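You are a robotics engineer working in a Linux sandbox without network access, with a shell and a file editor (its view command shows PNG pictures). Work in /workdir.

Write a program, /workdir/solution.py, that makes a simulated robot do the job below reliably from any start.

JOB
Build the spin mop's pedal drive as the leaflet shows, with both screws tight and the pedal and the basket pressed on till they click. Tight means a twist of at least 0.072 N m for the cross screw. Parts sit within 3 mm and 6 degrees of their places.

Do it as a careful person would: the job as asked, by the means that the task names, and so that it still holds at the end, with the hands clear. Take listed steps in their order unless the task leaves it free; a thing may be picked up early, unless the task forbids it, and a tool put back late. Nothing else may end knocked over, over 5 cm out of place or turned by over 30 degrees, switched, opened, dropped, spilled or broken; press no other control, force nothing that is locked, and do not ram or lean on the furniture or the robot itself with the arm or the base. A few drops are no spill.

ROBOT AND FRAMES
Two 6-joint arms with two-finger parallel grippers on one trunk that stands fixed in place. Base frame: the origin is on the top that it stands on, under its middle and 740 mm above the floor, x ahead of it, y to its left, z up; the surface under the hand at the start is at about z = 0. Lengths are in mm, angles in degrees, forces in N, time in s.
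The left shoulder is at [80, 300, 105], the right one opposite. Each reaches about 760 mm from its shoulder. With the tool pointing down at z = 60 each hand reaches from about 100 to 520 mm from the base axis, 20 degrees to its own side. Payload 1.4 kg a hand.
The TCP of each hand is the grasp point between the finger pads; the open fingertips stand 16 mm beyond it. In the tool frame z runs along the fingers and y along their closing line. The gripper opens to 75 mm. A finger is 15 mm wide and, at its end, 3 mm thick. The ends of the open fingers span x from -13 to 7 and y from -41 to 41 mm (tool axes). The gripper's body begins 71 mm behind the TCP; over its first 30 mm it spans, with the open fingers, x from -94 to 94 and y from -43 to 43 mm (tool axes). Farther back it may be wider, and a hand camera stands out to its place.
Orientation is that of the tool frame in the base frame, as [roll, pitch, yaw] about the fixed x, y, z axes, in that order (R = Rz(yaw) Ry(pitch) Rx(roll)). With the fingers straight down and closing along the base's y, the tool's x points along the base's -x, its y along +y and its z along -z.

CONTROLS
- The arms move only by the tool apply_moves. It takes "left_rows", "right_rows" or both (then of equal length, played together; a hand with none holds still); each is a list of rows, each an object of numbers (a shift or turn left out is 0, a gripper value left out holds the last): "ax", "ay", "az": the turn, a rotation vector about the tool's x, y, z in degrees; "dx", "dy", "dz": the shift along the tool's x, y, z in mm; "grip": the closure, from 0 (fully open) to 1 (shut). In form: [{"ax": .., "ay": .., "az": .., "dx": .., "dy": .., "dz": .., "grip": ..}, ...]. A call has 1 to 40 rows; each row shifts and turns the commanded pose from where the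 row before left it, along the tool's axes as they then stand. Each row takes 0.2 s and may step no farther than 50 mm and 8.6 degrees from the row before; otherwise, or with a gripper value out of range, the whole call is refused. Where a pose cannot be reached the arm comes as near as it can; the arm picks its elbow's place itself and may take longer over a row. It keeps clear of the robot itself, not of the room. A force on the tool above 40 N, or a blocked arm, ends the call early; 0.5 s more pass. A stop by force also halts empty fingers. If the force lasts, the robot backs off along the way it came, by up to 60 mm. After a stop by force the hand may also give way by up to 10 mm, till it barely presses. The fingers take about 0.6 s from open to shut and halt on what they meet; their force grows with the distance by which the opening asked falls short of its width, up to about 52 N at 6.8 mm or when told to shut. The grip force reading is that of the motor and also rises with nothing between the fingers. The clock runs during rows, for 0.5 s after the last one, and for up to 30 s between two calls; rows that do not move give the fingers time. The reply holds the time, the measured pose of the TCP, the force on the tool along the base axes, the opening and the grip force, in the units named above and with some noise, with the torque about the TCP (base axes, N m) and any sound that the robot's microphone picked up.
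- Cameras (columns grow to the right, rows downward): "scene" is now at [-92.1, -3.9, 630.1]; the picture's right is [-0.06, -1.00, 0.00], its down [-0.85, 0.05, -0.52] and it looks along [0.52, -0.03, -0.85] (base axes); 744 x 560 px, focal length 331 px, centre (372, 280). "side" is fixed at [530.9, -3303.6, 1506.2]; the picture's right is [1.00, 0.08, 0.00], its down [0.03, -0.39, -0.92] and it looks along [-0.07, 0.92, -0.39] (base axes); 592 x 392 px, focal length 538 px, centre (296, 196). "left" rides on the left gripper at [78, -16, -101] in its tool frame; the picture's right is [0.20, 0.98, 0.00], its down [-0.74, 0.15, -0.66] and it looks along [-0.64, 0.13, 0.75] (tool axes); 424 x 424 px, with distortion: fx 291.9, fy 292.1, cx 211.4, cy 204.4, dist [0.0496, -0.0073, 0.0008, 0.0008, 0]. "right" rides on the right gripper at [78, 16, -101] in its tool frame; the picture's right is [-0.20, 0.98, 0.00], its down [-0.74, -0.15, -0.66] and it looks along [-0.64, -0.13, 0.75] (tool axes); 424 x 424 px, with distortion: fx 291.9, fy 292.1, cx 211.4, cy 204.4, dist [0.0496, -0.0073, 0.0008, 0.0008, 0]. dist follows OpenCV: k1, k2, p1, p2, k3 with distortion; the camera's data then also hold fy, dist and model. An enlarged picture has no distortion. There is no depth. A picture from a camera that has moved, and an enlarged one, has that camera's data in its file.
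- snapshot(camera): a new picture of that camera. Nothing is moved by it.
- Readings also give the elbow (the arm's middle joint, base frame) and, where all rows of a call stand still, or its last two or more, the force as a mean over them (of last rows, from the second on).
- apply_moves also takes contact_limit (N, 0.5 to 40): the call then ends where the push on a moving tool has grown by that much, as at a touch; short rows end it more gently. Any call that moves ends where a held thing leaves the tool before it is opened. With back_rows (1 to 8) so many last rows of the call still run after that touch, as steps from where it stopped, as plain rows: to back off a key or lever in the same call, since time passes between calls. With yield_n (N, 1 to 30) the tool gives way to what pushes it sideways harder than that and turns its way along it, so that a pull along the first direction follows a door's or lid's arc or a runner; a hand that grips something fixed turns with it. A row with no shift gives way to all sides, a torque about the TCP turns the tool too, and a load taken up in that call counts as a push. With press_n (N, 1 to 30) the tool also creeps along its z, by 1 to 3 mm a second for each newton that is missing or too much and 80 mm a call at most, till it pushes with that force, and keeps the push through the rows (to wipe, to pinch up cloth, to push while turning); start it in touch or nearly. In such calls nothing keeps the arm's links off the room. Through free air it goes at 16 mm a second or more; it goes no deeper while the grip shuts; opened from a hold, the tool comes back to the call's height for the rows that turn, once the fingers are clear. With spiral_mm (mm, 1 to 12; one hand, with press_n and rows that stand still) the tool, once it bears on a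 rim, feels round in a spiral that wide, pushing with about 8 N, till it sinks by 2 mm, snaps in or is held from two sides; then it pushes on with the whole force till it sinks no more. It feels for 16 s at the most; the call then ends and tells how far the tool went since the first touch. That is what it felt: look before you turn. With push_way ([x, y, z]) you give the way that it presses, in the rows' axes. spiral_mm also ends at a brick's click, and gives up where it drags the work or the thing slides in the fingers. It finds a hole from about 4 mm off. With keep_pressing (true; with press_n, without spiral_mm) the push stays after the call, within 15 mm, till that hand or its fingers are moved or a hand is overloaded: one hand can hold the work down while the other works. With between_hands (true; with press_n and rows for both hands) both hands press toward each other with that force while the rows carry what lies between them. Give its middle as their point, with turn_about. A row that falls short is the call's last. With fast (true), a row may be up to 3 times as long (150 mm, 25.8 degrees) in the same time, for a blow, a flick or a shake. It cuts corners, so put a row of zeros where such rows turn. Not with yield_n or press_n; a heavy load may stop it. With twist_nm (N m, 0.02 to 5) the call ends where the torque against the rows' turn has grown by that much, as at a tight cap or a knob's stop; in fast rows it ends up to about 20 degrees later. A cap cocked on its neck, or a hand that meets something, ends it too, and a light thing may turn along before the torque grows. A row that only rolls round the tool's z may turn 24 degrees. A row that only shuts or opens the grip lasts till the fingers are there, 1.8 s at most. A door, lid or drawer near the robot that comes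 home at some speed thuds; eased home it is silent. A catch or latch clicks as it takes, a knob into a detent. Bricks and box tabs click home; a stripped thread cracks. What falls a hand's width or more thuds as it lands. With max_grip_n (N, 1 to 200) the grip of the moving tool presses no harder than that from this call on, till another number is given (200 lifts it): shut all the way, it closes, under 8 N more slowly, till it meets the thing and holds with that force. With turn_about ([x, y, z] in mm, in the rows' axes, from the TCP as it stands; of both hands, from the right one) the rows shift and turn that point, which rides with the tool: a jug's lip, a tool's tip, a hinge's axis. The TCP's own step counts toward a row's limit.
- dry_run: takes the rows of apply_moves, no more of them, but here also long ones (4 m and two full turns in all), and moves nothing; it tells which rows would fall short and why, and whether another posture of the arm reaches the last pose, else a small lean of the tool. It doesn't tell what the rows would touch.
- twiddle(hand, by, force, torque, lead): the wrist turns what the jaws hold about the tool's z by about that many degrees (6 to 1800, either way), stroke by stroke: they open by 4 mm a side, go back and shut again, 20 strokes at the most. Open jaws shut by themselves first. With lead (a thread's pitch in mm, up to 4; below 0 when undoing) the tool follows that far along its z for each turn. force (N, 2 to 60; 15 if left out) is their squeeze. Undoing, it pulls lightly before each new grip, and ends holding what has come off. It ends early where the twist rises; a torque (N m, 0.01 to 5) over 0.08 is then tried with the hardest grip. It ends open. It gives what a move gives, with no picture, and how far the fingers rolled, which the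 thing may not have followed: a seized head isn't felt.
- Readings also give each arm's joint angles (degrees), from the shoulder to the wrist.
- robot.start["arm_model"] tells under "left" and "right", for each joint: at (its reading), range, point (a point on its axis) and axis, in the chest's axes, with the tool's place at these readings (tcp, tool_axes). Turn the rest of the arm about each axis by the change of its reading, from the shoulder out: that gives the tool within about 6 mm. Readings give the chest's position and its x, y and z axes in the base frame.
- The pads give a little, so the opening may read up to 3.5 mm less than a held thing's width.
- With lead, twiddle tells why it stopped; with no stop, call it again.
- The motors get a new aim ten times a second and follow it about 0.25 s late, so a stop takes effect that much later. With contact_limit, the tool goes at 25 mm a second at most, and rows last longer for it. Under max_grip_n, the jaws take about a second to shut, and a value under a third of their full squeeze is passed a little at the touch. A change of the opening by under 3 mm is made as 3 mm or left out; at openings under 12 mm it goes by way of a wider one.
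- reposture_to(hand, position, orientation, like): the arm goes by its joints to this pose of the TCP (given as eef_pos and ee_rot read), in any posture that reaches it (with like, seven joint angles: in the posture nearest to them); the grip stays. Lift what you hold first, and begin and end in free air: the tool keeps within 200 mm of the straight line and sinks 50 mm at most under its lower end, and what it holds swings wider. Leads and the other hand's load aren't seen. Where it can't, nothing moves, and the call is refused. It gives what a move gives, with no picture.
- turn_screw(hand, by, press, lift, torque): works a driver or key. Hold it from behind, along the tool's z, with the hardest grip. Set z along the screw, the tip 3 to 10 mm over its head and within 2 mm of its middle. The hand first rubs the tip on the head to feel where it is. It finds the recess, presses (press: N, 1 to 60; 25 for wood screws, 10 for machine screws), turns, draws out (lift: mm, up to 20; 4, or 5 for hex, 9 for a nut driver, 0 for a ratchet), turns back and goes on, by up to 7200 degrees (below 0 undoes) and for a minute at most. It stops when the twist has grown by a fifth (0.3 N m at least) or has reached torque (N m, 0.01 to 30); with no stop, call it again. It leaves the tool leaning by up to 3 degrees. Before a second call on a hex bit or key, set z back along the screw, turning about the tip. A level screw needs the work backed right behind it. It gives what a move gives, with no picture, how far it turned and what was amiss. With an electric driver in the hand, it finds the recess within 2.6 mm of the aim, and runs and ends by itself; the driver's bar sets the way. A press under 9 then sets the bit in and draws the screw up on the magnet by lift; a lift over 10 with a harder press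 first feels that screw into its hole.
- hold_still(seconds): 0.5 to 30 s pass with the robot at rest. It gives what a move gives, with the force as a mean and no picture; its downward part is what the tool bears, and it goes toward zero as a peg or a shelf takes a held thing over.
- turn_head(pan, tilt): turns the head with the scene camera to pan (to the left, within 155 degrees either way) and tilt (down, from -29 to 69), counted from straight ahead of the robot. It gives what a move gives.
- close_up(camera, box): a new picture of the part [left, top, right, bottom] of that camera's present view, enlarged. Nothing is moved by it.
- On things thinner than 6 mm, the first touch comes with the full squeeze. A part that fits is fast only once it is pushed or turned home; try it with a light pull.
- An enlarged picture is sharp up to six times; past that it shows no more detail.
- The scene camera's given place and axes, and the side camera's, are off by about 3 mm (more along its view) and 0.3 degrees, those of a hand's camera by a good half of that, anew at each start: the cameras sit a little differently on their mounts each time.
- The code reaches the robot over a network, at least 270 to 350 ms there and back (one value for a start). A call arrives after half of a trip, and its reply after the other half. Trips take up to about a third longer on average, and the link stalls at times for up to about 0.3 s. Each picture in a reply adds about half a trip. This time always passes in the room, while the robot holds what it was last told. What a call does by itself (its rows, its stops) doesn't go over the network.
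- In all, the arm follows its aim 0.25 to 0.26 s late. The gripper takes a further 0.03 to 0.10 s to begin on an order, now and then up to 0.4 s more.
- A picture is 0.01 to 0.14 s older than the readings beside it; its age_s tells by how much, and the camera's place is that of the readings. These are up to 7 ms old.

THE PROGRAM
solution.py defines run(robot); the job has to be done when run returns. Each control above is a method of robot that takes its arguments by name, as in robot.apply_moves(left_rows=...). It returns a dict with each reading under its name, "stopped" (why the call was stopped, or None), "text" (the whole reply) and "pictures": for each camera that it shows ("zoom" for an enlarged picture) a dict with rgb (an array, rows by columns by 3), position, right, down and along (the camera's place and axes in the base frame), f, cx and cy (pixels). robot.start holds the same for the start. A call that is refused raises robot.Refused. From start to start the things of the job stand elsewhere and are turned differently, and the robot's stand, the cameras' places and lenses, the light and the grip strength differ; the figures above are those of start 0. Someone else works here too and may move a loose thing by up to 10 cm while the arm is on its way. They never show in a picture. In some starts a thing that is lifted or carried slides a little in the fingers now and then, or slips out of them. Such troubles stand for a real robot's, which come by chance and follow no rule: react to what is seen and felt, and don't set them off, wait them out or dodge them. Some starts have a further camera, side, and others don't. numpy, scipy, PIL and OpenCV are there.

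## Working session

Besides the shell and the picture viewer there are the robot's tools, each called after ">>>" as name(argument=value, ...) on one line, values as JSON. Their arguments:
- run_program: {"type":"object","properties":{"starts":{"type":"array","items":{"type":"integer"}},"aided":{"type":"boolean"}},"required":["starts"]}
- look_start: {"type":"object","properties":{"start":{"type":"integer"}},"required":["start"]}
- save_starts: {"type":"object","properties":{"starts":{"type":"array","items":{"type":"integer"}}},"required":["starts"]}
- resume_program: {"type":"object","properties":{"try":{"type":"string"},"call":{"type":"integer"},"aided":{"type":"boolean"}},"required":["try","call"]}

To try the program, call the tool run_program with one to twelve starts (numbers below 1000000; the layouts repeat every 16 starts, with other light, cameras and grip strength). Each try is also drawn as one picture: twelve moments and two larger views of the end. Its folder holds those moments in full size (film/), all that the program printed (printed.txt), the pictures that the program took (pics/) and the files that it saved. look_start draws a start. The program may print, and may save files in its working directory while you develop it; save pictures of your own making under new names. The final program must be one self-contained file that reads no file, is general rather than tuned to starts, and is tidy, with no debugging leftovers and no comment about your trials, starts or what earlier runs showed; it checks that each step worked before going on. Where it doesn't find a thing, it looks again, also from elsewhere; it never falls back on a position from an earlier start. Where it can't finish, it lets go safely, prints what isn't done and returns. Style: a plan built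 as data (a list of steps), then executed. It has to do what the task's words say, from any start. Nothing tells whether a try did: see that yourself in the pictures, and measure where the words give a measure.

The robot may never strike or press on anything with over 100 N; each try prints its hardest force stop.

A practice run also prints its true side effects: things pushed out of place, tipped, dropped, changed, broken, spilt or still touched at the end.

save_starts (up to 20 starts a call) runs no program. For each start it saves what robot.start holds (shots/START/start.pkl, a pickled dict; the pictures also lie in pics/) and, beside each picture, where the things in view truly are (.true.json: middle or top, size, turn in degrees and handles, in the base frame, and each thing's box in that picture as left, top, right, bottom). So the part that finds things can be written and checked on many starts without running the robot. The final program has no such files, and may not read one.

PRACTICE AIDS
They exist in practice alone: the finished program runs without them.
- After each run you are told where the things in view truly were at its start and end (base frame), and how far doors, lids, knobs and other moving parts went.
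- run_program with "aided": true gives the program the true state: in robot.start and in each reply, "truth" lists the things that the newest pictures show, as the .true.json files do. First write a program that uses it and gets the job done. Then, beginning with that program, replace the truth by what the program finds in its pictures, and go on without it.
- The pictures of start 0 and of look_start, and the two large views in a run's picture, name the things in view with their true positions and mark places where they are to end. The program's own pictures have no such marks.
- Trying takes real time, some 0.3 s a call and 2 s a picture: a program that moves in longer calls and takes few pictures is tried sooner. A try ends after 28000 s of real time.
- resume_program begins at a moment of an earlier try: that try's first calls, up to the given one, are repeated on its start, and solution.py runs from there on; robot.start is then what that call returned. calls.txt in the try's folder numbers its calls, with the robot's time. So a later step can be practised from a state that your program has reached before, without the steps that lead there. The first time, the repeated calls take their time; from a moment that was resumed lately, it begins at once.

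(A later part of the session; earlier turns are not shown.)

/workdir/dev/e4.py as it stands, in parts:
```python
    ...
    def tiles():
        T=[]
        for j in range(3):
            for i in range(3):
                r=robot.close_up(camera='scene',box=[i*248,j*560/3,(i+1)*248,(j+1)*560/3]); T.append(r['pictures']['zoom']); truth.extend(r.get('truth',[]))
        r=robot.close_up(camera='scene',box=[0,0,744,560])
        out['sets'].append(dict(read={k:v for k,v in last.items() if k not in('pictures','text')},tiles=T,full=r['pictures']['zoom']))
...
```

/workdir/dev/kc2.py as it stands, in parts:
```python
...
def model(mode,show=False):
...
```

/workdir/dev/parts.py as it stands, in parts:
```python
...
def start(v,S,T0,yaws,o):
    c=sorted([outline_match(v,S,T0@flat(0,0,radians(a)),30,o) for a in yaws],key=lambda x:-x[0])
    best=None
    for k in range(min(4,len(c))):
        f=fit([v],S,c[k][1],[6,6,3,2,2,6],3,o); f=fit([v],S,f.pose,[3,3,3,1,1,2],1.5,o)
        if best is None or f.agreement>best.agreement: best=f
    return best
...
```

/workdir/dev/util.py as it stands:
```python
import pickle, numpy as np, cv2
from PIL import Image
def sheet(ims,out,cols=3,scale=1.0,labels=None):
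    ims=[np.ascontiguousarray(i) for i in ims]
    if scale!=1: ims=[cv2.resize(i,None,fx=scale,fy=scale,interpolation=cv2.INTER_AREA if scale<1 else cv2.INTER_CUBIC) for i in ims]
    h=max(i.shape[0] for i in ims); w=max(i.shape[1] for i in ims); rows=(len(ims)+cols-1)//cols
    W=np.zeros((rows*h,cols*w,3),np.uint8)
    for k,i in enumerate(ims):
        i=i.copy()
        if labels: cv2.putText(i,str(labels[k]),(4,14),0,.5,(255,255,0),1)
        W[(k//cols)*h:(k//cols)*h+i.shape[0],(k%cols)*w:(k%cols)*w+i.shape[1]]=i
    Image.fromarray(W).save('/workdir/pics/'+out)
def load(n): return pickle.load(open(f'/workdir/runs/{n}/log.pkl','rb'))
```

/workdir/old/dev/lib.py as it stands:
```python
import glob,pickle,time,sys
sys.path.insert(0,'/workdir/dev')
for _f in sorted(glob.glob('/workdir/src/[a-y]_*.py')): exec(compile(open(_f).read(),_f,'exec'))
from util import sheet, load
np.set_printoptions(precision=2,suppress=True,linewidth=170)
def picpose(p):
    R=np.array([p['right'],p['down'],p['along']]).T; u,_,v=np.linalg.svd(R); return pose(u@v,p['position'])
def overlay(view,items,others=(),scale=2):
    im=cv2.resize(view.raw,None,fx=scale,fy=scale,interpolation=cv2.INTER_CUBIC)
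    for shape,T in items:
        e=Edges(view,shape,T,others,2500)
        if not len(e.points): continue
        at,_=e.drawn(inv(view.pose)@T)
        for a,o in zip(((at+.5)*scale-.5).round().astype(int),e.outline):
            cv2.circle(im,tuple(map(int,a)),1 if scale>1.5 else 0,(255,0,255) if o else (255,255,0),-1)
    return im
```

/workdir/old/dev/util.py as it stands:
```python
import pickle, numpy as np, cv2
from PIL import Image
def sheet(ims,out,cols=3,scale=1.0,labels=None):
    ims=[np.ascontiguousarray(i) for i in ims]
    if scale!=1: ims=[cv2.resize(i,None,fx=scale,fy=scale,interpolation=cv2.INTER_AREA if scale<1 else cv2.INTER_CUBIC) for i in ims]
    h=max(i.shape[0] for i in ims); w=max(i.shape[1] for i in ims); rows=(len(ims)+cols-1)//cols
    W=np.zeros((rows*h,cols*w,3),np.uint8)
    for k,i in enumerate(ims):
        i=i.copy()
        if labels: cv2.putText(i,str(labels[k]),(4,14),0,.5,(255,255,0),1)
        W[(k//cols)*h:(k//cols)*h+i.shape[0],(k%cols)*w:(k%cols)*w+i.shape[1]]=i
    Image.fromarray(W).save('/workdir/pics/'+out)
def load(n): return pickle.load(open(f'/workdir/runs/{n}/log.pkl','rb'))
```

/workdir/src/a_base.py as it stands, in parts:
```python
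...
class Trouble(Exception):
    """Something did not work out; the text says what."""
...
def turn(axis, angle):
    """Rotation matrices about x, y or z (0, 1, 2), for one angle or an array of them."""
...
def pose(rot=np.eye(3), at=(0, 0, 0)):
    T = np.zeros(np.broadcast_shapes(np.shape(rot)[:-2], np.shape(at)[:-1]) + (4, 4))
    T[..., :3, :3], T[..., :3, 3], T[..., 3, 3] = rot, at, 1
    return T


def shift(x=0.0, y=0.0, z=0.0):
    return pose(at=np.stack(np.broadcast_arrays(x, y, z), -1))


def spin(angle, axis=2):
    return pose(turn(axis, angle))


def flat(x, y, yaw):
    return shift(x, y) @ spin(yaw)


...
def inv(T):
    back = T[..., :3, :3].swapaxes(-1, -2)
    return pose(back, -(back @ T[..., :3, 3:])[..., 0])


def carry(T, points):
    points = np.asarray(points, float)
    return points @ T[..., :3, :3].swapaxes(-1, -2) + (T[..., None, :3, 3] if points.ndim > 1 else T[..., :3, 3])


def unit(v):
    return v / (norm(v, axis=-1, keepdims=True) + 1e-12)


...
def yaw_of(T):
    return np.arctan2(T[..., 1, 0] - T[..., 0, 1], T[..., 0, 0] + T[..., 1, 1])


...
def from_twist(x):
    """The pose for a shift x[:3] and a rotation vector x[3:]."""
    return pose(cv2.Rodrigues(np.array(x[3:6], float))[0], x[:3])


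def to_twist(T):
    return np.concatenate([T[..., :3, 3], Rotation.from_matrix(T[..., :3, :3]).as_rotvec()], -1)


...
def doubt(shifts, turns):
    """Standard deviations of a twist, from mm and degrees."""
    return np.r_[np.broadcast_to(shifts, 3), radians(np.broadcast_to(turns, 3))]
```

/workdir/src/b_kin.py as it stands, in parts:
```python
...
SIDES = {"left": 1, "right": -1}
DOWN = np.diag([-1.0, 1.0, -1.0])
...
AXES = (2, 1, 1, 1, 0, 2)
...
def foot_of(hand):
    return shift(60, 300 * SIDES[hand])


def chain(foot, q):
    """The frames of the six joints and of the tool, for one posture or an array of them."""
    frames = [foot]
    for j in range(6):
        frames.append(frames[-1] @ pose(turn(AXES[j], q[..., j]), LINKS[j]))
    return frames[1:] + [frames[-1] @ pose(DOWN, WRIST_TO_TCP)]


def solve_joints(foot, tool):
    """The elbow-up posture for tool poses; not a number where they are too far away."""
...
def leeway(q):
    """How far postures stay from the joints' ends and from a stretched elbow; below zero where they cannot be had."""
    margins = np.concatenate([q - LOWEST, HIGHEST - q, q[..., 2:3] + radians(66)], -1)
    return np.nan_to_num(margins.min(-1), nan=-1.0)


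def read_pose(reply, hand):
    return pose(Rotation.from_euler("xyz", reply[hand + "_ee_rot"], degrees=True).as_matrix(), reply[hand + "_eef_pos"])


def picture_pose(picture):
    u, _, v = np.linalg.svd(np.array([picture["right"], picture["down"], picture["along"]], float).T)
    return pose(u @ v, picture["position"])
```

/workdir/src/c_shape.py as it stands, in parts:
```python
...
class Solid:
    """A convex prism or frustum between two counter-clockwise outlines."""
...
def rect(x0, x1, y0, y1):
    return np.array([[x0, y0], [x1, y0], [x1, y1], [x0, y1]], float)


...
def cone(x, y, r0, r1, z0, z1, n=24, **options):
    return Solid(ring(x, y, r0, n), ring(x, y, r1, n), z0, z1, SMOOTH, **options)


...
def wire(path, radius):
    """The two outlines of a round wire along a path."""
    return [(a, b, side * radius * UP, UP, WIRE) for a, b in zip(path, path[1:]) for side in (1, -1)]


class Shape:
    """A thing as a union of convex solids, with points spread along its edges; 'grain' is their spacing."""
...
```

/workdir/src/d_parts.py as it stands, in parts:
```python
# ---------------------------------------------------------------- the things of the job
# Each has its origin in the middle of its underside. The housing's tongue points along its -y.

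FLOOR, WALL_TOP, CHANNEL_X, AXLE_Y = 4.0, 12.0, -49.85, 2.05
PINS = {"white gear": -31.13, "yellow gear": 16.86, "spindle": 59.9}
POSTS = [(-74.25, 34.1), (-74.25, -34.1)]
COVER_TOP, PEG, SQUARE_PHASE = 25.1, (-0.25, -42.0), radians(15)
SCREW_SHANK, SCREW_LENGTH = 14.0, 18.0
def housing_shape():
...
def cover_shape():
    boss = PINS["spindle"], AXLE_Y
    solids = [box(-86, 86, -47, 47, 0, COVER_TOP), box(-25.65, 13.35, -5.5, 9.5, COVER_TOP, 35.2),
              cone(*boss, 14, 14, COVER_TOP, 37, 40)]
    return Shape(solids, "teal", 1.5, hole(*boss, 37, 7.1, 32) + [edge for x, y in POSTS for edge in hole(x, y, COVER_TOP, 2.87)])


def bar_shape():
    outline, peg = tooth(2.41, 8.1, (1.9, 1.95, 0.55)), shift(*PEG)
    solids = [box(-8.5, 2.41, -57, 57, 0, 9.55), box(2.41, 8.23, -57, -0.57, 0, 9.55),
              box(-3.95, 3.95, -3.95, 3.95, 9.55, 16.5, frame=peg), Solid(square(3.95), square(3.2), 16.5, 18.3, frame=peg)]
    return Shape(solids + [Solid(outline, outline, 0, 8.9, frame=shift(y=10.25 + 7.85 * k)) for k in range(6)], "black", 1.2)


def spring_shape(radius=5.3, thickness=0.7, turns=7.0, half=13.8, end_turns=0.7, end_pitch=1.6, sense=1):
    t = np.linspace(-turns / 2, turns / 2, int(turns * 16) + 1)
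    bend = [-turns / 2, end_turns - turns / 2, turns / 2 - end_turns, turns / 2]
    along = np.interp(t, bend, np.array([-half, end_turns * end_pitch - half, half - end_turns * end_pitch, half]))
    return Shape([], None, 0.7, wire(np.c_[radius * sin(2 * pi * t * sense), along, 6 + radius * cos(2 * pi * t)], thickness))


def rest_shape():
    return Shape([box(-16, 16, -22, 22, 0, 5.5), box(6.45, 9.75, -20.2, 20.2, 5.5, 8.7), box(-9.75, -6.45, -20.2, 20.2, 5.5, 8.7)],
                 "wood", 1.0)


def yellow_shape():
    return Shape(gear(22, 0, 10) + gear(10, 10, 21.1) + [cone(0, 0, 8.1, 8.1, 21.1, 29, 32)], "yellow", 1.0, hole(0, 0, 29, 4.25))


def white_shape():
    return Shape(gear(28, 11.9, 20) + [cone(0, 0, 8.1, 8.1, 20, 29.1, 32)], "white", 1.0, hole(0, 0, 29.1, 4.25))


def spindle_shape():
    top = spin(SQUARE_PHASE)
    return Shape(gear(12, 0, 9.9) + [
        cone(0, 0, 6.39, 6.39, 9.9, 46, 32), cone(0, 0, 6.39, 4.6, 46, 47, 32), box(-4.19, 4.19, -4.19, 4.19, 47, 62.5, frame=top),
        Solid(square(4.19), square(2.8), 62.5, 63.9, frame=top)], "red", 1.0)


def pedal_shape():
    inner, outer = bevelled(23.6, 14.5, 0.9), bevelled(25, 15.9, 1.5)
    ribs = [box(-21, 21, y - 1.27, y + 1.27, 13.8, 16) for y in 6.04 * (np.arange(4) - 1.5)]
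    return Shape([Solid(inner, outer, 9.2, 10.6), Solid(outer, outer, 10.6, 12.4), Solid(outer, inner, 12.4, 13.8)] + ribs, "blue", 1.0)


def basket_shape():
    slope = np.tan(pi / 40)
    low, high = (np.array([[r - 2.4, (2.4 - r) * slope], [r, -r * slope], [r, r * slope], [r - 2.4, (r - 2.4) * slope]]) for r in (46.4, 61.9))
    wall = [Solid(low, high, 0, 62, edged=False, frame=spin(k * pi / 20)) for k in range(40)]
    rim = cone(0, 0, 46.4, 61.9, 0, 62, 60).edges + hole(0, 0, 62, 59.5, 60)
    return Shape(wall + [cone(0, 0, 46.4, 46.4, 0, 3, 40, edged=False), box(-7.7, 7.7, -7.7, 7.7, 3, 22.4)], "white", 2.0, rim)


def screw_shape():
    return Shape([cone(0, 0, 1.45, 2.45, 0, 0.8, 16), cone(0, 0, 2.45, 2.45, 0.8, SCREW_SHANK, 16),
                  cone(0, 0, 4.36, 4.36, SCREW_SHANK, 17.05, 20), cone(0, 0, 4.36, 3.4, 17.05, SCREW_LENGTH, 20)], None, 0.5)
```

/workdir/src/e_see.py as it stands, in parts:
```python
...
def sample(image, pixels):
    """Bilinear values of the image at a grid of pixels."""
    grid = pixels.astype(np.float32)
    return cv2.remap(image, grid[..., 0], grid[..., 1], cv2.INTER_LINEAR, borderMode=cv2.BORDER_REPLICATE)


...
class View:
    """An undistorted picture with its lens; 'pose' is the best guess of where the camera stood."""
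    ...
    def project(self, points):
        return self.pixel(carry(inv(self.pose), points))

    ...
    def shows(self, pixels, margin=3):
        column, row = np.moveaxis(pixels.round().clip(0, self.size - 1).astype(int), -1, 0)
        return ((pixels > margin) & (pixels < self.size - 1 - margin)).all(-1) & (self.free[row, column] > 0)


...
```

View /workdir/pics/b.png

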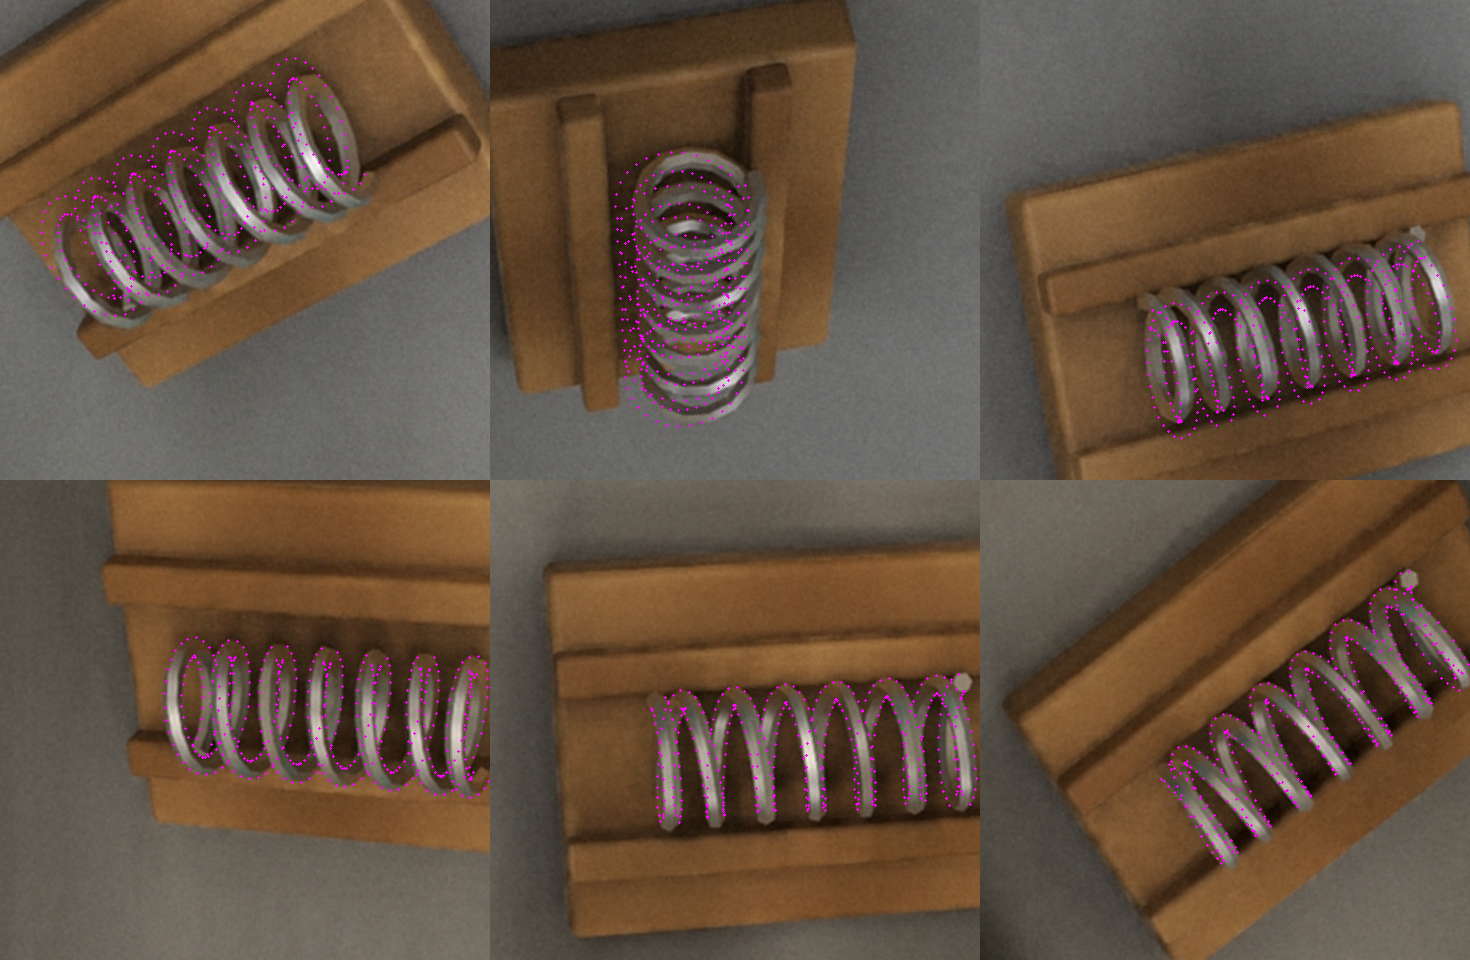

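```bash
cd /workdir && python - <<'EOF'
s=open('src/d_parts.py').read()
a=s.index('def spring_shape'); b=s.index('def rest_shape')
s=s[:a]+'''def spring_shape():
    t = np.linspace(-3.5, 3.5, 113)
    along = np.interp(t, [-3.5, -2.85, 2.85, 3.5], [-13.8, -13.13, 13.13, 13.8])
    return Shape([], None, 0.7, wire(np.c_[5.1 * sin(2 * pi * t), along, 5.1 * cos(2 * pi * t)], 0.75))


'''+s[b:]
s=s.replace("# Each has its origin in the middle of its underside. The housing's tongue points along its -y.",
"# Each has its origin in the middle of its underside, the spring in its very middle. The housing's tongue points along -y.")
s+='''

def leaflet_shape():
    return Shape([box(-210, 210, -1, 0, 0, 297, frame=shift(y=-67) @ spin(radians(-27), 0))], None, 4.0)


def slab(x0, x1, y0, y1, top, bottom=0):
    return box(x0, x1, y0, y1, bottom, top, edged=False)


def post(r, top, x=0, y=0, bottom=0):
    return cone(x, y, 1.04 * r, 1.04 * r, bottom, top, 8, edged=False)


@dataclass
class Grasp:
    """Where a thing is pinched, how low the fingertips may go (both in its own frame), its width there, the
    turns (degrees) of the closing line from its y, the tilts about that line, the leans about its y, and the force."""
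    centre: tuple
    floor: float
    width: float
    yaws: tuple
    tilts: tuple = (0, 8, -8, 16, -16, 24, -24, 32, -32)
    leans: tuple = (0,)
    force: float = 30

    @cached_property
    def poses(self):
        """The tool's poses in the thing's frame."""
        lean, yaw, tilt = radians(list(product(self.leans, self.yaws, self.tilts))).T
        R = turn(1, lean) @ turn(2, yaw) @ turn(1, tilt) @ DOWN
        drop = 5 * np.abs(R[:, 2, 0]) + (self.width / 2 + 3) * np.abs(R[:, 2, 1])
        depth = (self.centre[2] - self.floor - drop) / -R[:, 2, 2]
        return pose(R, self.centre) @ shift(-PAD_X, 0, depth - TIP)


@dataclass
class Kind:
    """A thing's shape, the turn after which it looks the same, the rough solids that the hands keep clear of,
    how it is grasped and how it lies on the table."""
    shape: Shape
    period: float
    blocks: list
    grasp: Grasp = None
    lie: np.ndarray = field(default_factory=lambda: np.eye(4))


TIP, PAD_X = 16.0, 1.0
ANY_WAY, EITHER_WAY = tuple(range(0, 360, 15)), (0, 180)


def kinds():
    housing, cover, rest = housing_shape(), cover_shape(), rest_shape()
    return {
        "housing": Kind(housing, 2 * pi, housing.solids[:11] + [post(6, 35.1, *at) for at in POSTS]
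                        + [post(2.7, 31.5, x, AXLE_Y) for x in PINS.values()]),
        "cover": Kind(cover, 2 * pi, cover.solids[:2] + [post(14, 37, PINS["spindle"], AXLE_Y)], Grasp((-4, 2, 30.5), 26.3, 15, EITHER_WAY)),
        "basket": Kind(basket_shape(), pi / 2, [cone(0, 0, 50, 65, 0, 62, 8, edged=False)],
                       Grasp((0, 0, 18), 12, 15.4, (0, 90, 180, 270), (-8, -14, -20, -26), force=52)),
        "white gear": Kind(white_shape(), pi / 14, [post(37.4, 20), post(8.1, 29)], Grasp((0, 0, 25), 21.2, 16.2, ANY_WAY)),
        "yellow gear": Kind(yellow_shape(), pi, [post(29.9, 10), post(14.9, 21.1), post(8.1, 29)], Grasp((0, 0, 25.5), 22.1, 16.2, ANY_WAY)),
        "spindle": Kind(spindle_shape(), pi / 2, [post(17.3, 10), post(6.4, 64)], Grasp((0, 0, 39), 31, 12.8, ANY_WAY)),
        "bar": Kind(bar_shape(), 2 * pi, [slab(-8.5, 8.2, -57, 57, 9.6), post(5, 18.3, *PEG)], Grasp((-0.13, -15, 6.5), 3.2, 16.7, (90, 270))),
        "pedal": Kind(pedal_shape(), pi, [slab(-25, 25, -16, 16, 16)], Grasp((0, 0, 11.5), 4, 31.8, EITHER_WAY, force=52)),
        "rest": Kind(rest, pi, rest.solids),
        "spring": Kind(spring_shape(), pi, [slab(-6, 6, -14.5, 14.5, 6, -6)],
                       Grasp((0, 0, 0), -2.6, 11.7, (90, 270), (0, 8, -8, 16, -16, 24, -24), force=15), shift(z=5.85)),
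        "screw": Kind(screw_shape(), 2 * pi, [post(4.4, SCREW_LENGTH)], None, shift(z=3.3) @ spin(radians(80), 1) @ shift(z=-9)),
        "leaflet": Kind(leaflet_shape(), 2 * pi, [Solid(rect(-212, 212, -72, 97), rect(-212, 212, 62, 97), 0, 268, edged=False),
                                                  slab(-2000, 2000, 97, 500, 2000)]),
    }
'''
open('src/d_parts.py','w').write(s)
EOF
cat > src/f_body.py <<'EOF'
# ---------------------------------------------------------------- the robot's body

FINGER = np.array([[14.9, -3.5, 3.0], [-14.1, -35.5, 7.7], [-61.0, -80.0, 28.0]])  # tool z, x of the slanted edge, thickness
STRAIGHT_EDGE = 6.5
FOLDED = radians([0, -35, 25, -25, 0, 0])
MAST = [post(30, 700), slab(-60, 45, -45, 45, 25)]


def fingers(width, sections=2):
    """The fingers' shape in the tool's frame."""
    solids = []
    for side, k in product((1, -1), range(sections)):
        outer, inner = (rect(far, STRAIGHT_EDGE, *sorted([side * width / 2, side * (width / 2 + thick)])) for _, far, thick in FINGER[k:k + 2])
        solids.append(Solid(inner, outer, FINGER[k + 1, 0], FINGER[k, 0]))
    return Shape(solids, "black", 0.6)


def gripper_balls(hand, width):
    """Balls that fill the gripper, in the tool's frame: x, y, z, radius and the room that each should have."""
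    balls = []
    for z in (14.4, 11, 7, 2, -4, -11, -20, -32, -46):
        far, r = np.interp(-z, -FINGER[:, 0], FINGER[:, 1]), np.interp(-z, -FINGER[:, 0], FINGER[:, 2]) / 2
        xs = np.linspace(far + r, STRAIGHT_EDGE - r, 2 + int((STRAIGHT_EDGE - far - 2 * r) / (2.2 * r + 2)))
        balls += [(x, side * (width / 2 + r), z, r, 1.5 + r / 2) for x in xs for side in (1, -1)]
    balls += [(x, y, -85, 17, 8) for x in (-78, -52, -26, -2) for y in (-36, -12, 12, 36)]
    balls += [(-44, 0, -125, 38, 12), (-44, 0, -165, 42, 15), (78, -16 * SIDES[hand], -101, 20, 8)]
    return np.array(balls + [(x, -10 * SIDES[hand], -120, 14, 8) for x in (20, 50)])


def arm_balls(frames):
    """Balls that fill an arm from its shoulder to its wrist, for the frames that 'chain' gives."""
    shoulder, elbow, wrist = (frames[j][..., None, :3, 3] for j in (1, 2, 3))
    steps = np.linspace(0, 1, 6)[:, None]
    bend = carry(frames[2], [[40, 0, 60]])
    centres = np.concatenate([shoulder + steps * (elbow - shoulder), bend + steps * (wrist - bend)], -2)
    return centres, np.array([50, 40, 36, 36, 42, 52, 45, 38, 34, 34, 38, 46.0])


def arm_outlines(frames, hand, width):
    """Clouds of points whose hulls cover what the arm hides in a picture."""
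    star = unit(np.array([v for v in product((-1, 0, 1), repeat=3) if any(v)], float))
    centres, radii = arm_balls(frames)
    balls = gripper_balls(hand, width)
    centres, radii = np.r_[centres, carry(frames[-1], balls[:, :3])], np.r_[radii, balls[:, 3]] + 8
    last = len(centres) - 1
    groups = [[k, k + 1] for k in range(11)] + [range(12, last - 4), [11, last - 4, last - 3], [last - 2, last - 1, last]]
    clouds = [(centres[group, None] + radii[group, None, None] * star).reshape(-1, 3) for group in map(list, groups)]
    return clouds + [carry(frames[0], post(52, 0, bottom=-105).corners), carry(foot_of(hand), slab(-45, 45, -108, 108, 8).corners)]


class Obstacles:
    """What a hand keeps clear of: the table, convex solids, the balls of the other arm and clutter of unknown shape."""

    def __init__(self, placed, balls, clutter):
        planes = [np.resize(np.c_[s.normals, -s.offsets], (10, 4)) @ inv(T) for solids, T in placed for s in solids]
        self.planes, self.balls, self.clutter = np.array(planes, np.float32), balls, clutter

    def room(self, points, radii):
        """The free distance around each ball."""
        spots = points.reshape(-1, 3).astype(np.float32)
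        low, high = spots.min(0), spots.max(0)
        least = (self.planes[..., :3] * np.where(self.planes[..., :3] > 0, low, high)).sum(2) + self.planes[..., 3]
        free = np.minimum(spots[:, 2], self.clutter.distance(spots))
        for planes in self.planes[least.max(1) < 80]:
            free = np.minimum(free, (planes[:, :3] @ spots.T + planes[:, 3:]).max(0))
        for centre, radius in zip(*self.balls):
            if norm(centre - centre.clip(low, high)) < radius + 80:
                free = np.minimum(free, norm(spots - centre, axis=1) - radius)
        return free.reshape(points.shape[:-1]) - radii


class Clutter:
    """A map of the places where something other than bare table or a known thing was seen."""
    CELL, CORNER, SIZE, HEIGHT = 4.0, np.array([-200.0, -900.0]), (300, 450), 33.0

    def __init__(self):
        self.taken = np.zeros(self.SIZE, bool)
        self.apart = np.full(self.SIZE, 1e3, np.float32)
        self.cells = np.dstack([np.dstack(np.indices(self.SIZE)) * self.CELL + self.CORNER, np.full(self.SIZE, 10.0)])

    def update(self, view, strange, known):
        pixels = view.project(self.cells)
        seen = view.shows(pixels) & (sample(known, pixels) == 0)
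        self.taken = np.where(seen, sample(strange, pixels) > 0, self.taken)
        self.apart = cv2.distanceTransform((~self.taken).astype(np.uint8), cv2.DIST_L2, 5).clip(0, 250) * self.CELL

    def distance(self, points):
        i, j = ((points[:, :2] - self.CORNER) / self.CELL).round().clip(0, np.array(self.SIZE) - 1).astype(int).T
        aside, above = self.apart[i, j] - self.CELL, points[:, 2] - self.HEIGHT
        return np.where((aside > 0) & (above > 0), np.hypot(aside, above), np.maximum(aside, above))


EOF
cat > src/g_model.py <<'EOF'
# ---------------------------------------------------------------- calibration

@dataclass
class Sighting:
    """A thing's pose in a camera's frame and its covariance, with the arm's joints and the side that their play was on.
    'spot' numbers the thing's place on the table; 'lie' is its pose in that place's frame."""
    camera: str
    q: np.ndarray
    slack: np.ndarray
    local: np.ndarray
    covariance: np.ndarray
    spot: int
    lie: np.ndarray


class Calibration:
    """The errors of both arms and of the cameras, estimated together with the places of the things seen at rest."""
    OFFSETS, FOOT, MOUNT, PLAY = slice(0, 6), slice(6, 12), slice(12, 18), slice(18, 24)
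    ARM_DOUBT = np.r_[radians([1.5, 3, 3, 3, 3, 3]), doubt(12, [0.5, 0.5, 0.1]), doubt(0.3, 0.2), radians([0.06] * 6)]
    ARM_GUESS = np.r_[np.zeros(18), radians([0.11, 0.02, 0.02, 0.02, 0.02, 0.02])]
    WOBBLE = doubt(0.45, 0.13)
    HOME = radians([0, 25, -13, -12, 0, 0])

    def __init__(self, start):
        self.head = picture_pose(start["pictures"]["scene"])
        self.mounts = {hand: inv(read_pose(start, hand)) @ picture_pose(start["pictures"][hand]) for hand in SIDES}
        self.guess = np.r_[self.ARM_GUESS, self.ARM_GUESS, np.zeros(6)]
        self.doubt = np.r_[self.ARM_DOUBT, self.ARM_DOUBT, doubt([3, 3, 5], 0.3)]
        self.x, self.sightings = self.guess.copy(), []

    def errors(self, hand, x=None):
        return (self.x if x is None else x)[0 if hand == "left" else 24:][:24]

    def foot(self, hand, x=None):
        return foot_of(hand) @ from_twist(self.errors(hand, x)[self.FOOT])

    def offsets(self, hand, slack, x=None):
        errors = self.errors(hand, x)
        return errors[self.OFFSETS] + errors[self.PLAY] * slack

    def frames(self, hand, q, slack=0, x=None):
        return chain(self.foot(hand, x), q + self.offsets(hand, slack, x))

    def mount(self, hand, x=None):
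        return from_twist(self.errors(hand, x)[self.MOUNT]) @ self.mounts[hand]

    def camera(self, name, q=None, slack=0, x=None):
        if name == "scene":
            return self.head @ from_twist((self.x if x is None else x)[48:54])
        return self.frames(name, q, slack, x)[-1] @ self.mount(name, x)

    def new_spot(self, T, spread):
        """Opens a place on the table near the pose T, within so many mm, and gives its number."""
        place = [T[0, 3], T[1, 3], yaw_of(T)]
        self.x, self.guess = np.r_[self.x, place], np.r_[self.guess, place]
        self.doubt = np.r_[self.doubt, spread, spread, spread / 50]
        return (len(self.x) - 54) // 3 - 1

    def spot(self, number, x=None):
        return flat(*(self.x if x is None else x)[54:].reshape(-1, 3)[number].T)

    def add(self, sighting):
        """Takes the sighting in, and gives the thing's pose as the camera that saw it has it."""
        self.sightings.append(sighting)
        self.solve()
        resting = self.spot(sighting.spot) @ sighting.lie
        seen = self.camera(sighting.camera, sighting.q, sighting.slack) @ sighting.local
        wobble = np.diag(self.WOBBLE ** 2)
        return resting @ from_twist(wobble @ np.linalg.solve(wobble + sighting.covariance, to_twist(inv(resting) @ seen)))

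    def solve(self):
        groups = []
        for name in {s.camera for s in self.sightings}:
            own = [s for s in self.sightings if s.camera == name]
            wobble = np.diag(self.WOBBLE ** 2)
            groups.append((name, *(np.array([getattr(s, key) for s in own]) for key in ("q", "slack", "local", "spot", "lie")),
                           np.linalg.inv(np.linalg.cholesky([s.covariance + wobble for s in own]))))

        def misses(x):
            rows = [(weights @ to_twist(inv(self.spot(spots, x) @ lies) @ self.camera(name, q, slack, x) @ local)[..., None])[..., 0]
                    for name, q, slack, local, spots, lies, weights in groups]
            home = [(self.frames(hand, self.HOME, 0, x)[-1] - chain(foot_of(hand), self.HOME)[-1])[:3, 3] / 4 for hand in SIDES]
            return np.concatenate(rows + [np.concatenate(home)[None]])

        for _ in range(6):
            miss = misses(self.x)
            J = np.stack([(misses(self.x + 1e-3 * nudge) - miss) * 1e3 for nudge in np.diag(self.doubt)], -1)
            prior, step = (self.x - self.guess) / self.doubt, np.zeros(len(self.x))
            for again in range(4):
                left = miss + J @ step
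                weight = 1 / (1 + (left ** 2).mean(1) / 4) if again else np.ones(len(miss))
                A, b = (J * np.sqrt(weight)[:, None, None]).reshape(-1, len(step)), (miss * np.sqrt(weight)[:, None]).ravel()
                step = -np.linalg.solve(A.T @ A + np.eye(len(step)), A.T @ b + prior)
            self.x = self.x + step * self.doubt
            if np.abs(step[:54]).max() < 0.3:
                break


EOF
cat > src/h_arm.py <<'EOF'
# ---------------------------------------------------------------- moving an arm

class Arm:
    """One arm. 'q' is what its joints read and 'aim' what they were last told; poses are true ones, by the calibration.
    The joints stick: each stops short by a lag, which is learnt for both directions and added to the next order."""

    def __init__(self, robot, hand, model):
        self.robot, self.hand, self.model = robot, hand, model
        self.lag = radians([[-0.22, -0.43, -0.3, -0.19, -0.37, -0.28], [0.22, 0.65, 0.35, 0.21, 0.33, 0.3]])
        self.q, self.aim, self.slack = None, None, np.zeros(6)
        self.load, self.grip, self.squeeze = None, None, None
        self.read(robot.start)

    def read(self, reply):
        q = solve_joints(foot_of(self.hand), read_pose(reply, self.hand))
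        if self.q is not None:
            self.slack = np.clip(self.slack - (q - self.q) / radians(0.13), -1, 1)
        self.q, self.width, self.reply = q, reply[self.hand + "_width"], reply

    @property
    def frames(self):
        return self.model.frames(self.hand, self.q, self.slack)

    @property
    def tool(self):
        return self.frames[-1]

    @property
    def force(self):
        return np.array(self.reply[self.hand + "_contact_force"])

    def joints_for(self, T):
        """What the joints read when the tool has gone from here to the poses T."""
        true = solve_joints(self.model.foot(self.hand), T)
        travel = true - self.q - self.model.offsets(self.hand, self.slack)
        return true - self.model.offsets(self.hand, np.clip(self.slack - travel / radians(0.03), -1, 1))

    def levers(self, point):
        """How a point that rides with the tool moves with each joint."""
        return np.array([np.cross(F[:3, axis], point - F[:3, 3]) for F, axis in zip(self.frames, AXES)]).T

    def anchor(self):
        """Tells the arm to be where it is, so that the aim is known."""
        self.aim, place = self.q, {key: self.reply[f"{self.hand}_{name}"] for key, name in (("position", "eef_pos"), ("orientation", "ee_rot"))}
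        self.read(self.robot.reposture_to(hand=self.hand, **place))

    def send(self, aims, width=None, **options):
        """Plays rows through these aims of the joints. Tells whether all of them ran."""
        if self.aim is None:
            self.anchor()
        poses = chain(foot_of(self.hand), np.r_[[self.aim], aims])[-1]
        steps = to_twist(inv(poses[:-1]) @ poses[1:]) * [1, 1, 1, 180 / pi, 180 / pi, 180 / pi]
        rows = [dict(zip(("dx", "dy", "dz", "ax", "ay", "az"), step)) for step in steps.tolist()]
        if width is not None:
            rows = [dict(row, grip=float(np.clip(1 - width / 75, 0, 1))) for row in rows]
        for first in range(0, len(rows), 40):
            self.read(self.robot.apply_moves(**{self.hand + "_rows": rows[first:first + 40]}, **options))
            if self.reply["stopped"] or any("out of reach" in key for key in self.reply):
                self.aim = None
                return False
        self.aim = aims[-1]
        return True

    def led(self, path):
        """The aims that make the joints follow a path."""
        travel = np.diff(np.r_[[self.q], path], axis=0)
        ahead = np.cumsum(travel[::-1], axis=0)[::-1]
        way = np.tanh(np.where(np.abs(travel) > radians(0.1), travel, ahead[0]) / radians(0.06))
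        return path - self.lag.mean(0) + way * (self.lag[1] - self.lag[0]) / 2

    def follow(self, path, width=None, free=True):
        """Moves along a path of joint readings. In free air the lags are learnt from where it ends."""
        if leeway(path).min() < 0:
            raise Trouble(f"the {self.hand} hand cannot reach that far")
        last = path[-1] - np.r_[[self.q], path][max(len(path) - 3, 0)]
        if not self.send(self.led(path), width):
            raise Trouble(f"the {self.hand} arm was stopped: {self.reply['stopped'] or 'out of reach'}")
        for j in np.flatnonzero((np.abs(last) > radians(0.1)) & free):
            side = int(last[j] < 0)
            self.lag[side, j] += 0.3 * np.clip(self.q[j] - self.aim[j] - self.lag[side, j], -0.008, 0.008)

    def between(self, A, B, step):
        """Poses on the straight way from A to B, at most 'step' mm apart."""
        twist = to_twist(inv(A) @ B)
        n = int(max(norm(twist[:3]), 250 * norm(twist[3:])) / step) + 1
        return np.array([A @ from_twist(twist * k / n) for k in range(1, n + 1)])

    def line(self, T, step=15, width=None, free=True):
        self.follow(self.joints_for(self.between(self.tool, T, step)), width, free)

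    def settle(self, T, point, within=0.6, tries=6):
        """Brings a point of the tool to where the pose T has it, by small moves of shoulder and wrist."""
        for _ in range(tries):
            here = carry(self.tool, point)
            miss = (carry(T, point) - here) * [1, 1, abs(carry(T, point)[2] - here[2]) > 1.5 * within]
            if norm(miss[:2]) < within and not miss[2]:
                return
            joints = [1, 3, 4] if miss[2] else [3, 4]
            step = np.zeros(6)
            step[joints] = np.linalg.solve(self.levers(here)[:len(joints), joints], miss[:len(joints)])
            self.follow(self.q + step[None])

    def set_fingers(self, width, squeeze=None):
        options = {} if squeeze in (None, self.squeeze) else {"max_grip_n": squeeze}
        self.squeeze = squeeze or self.squeeze
        if self.aim is None:
            self.anchor()
        self.send(self.aim[None], width, **options)


EOF
```

```text
(no output)
```

```bash
cd /workdir/dev && cat >> lib.py <<'EOF'
class Fake:
    """Serves saved scene tiles."""
    def __init__(s,n,k=0):
        s.L=load(f'009_start{n}'); s.start=dict(s.L['start']); s.use(k); s.truth=[]
        for t in s.L['truth']:
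            if not any(u['name']==t['name'] and norm(np.subtract(u['centre'],t['centre']))<5 for u in s.truth): s.truth.append(t)
    def use(s,k):
        S=s.L['sets'][k]; T=S['tiles']; s.start.update(S['read']); s.p=T[0]
        s.big=np.vstack([np.hstack([t['rgb'] for t in T[3*j:3*j+3]]) for j in range(3)])
    def close_up(s,camera,box):
        z=744/(box[2]-box[0])/3; M=np.float32([[z,0,-3*box[0]*z+(z-1)/2],[0,z,-3*box[1]*z+(z-1)/2]])
        src=s.big if z>=1 else cv2.GaussianBlur(s.big,(0,0),.35/z)
        return {'pictures':{'zoom':dict(s.p,rgb=cv2.warpAffine(src,M,(744,560),flags=cv2.INTER_CUBIC),f=s.p['f']*z,cx=(s.p['cx']-3*box[0])*z,cy=(s.p['cy']-3*box[1])*z)}}
EOF
python - <<'EOF'
from lib import *
ims=[]
for n in (18,19,20,21):
    R=Fake(n,1); v=View(dict(R.p,rgb=R.big),picture_pose(R.p)); t=[t for t in R.truth if t['name']=='leaflet'][0]
    T=flat(*t['centre'][:2],radians(t['yaw'])); u,w=np.meshgrid(np.arange(-240,240,1/1.5),np.arange(330,-30,-1/1.5))
    P=carry(T@shift(y=-67-24)@spin(radians(-27),0),np.dstack([u,0*u,w])); im=sample(v.raw,v.project(P))
    for x in (-210,0,210): cv2.line(im,(int((x+240)*1.5),0),(int((x+240)*1.5),540),(255,0,0),1)
    for y in (0,297): cv2.line(im,(0,int((330-y)*1.5)),(720,int((330-y)*1.5)),(255,0,0),1)
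    ims.append(im)
sheet(ims,'a.png',2)
EOF
```

```text
(no output)
```

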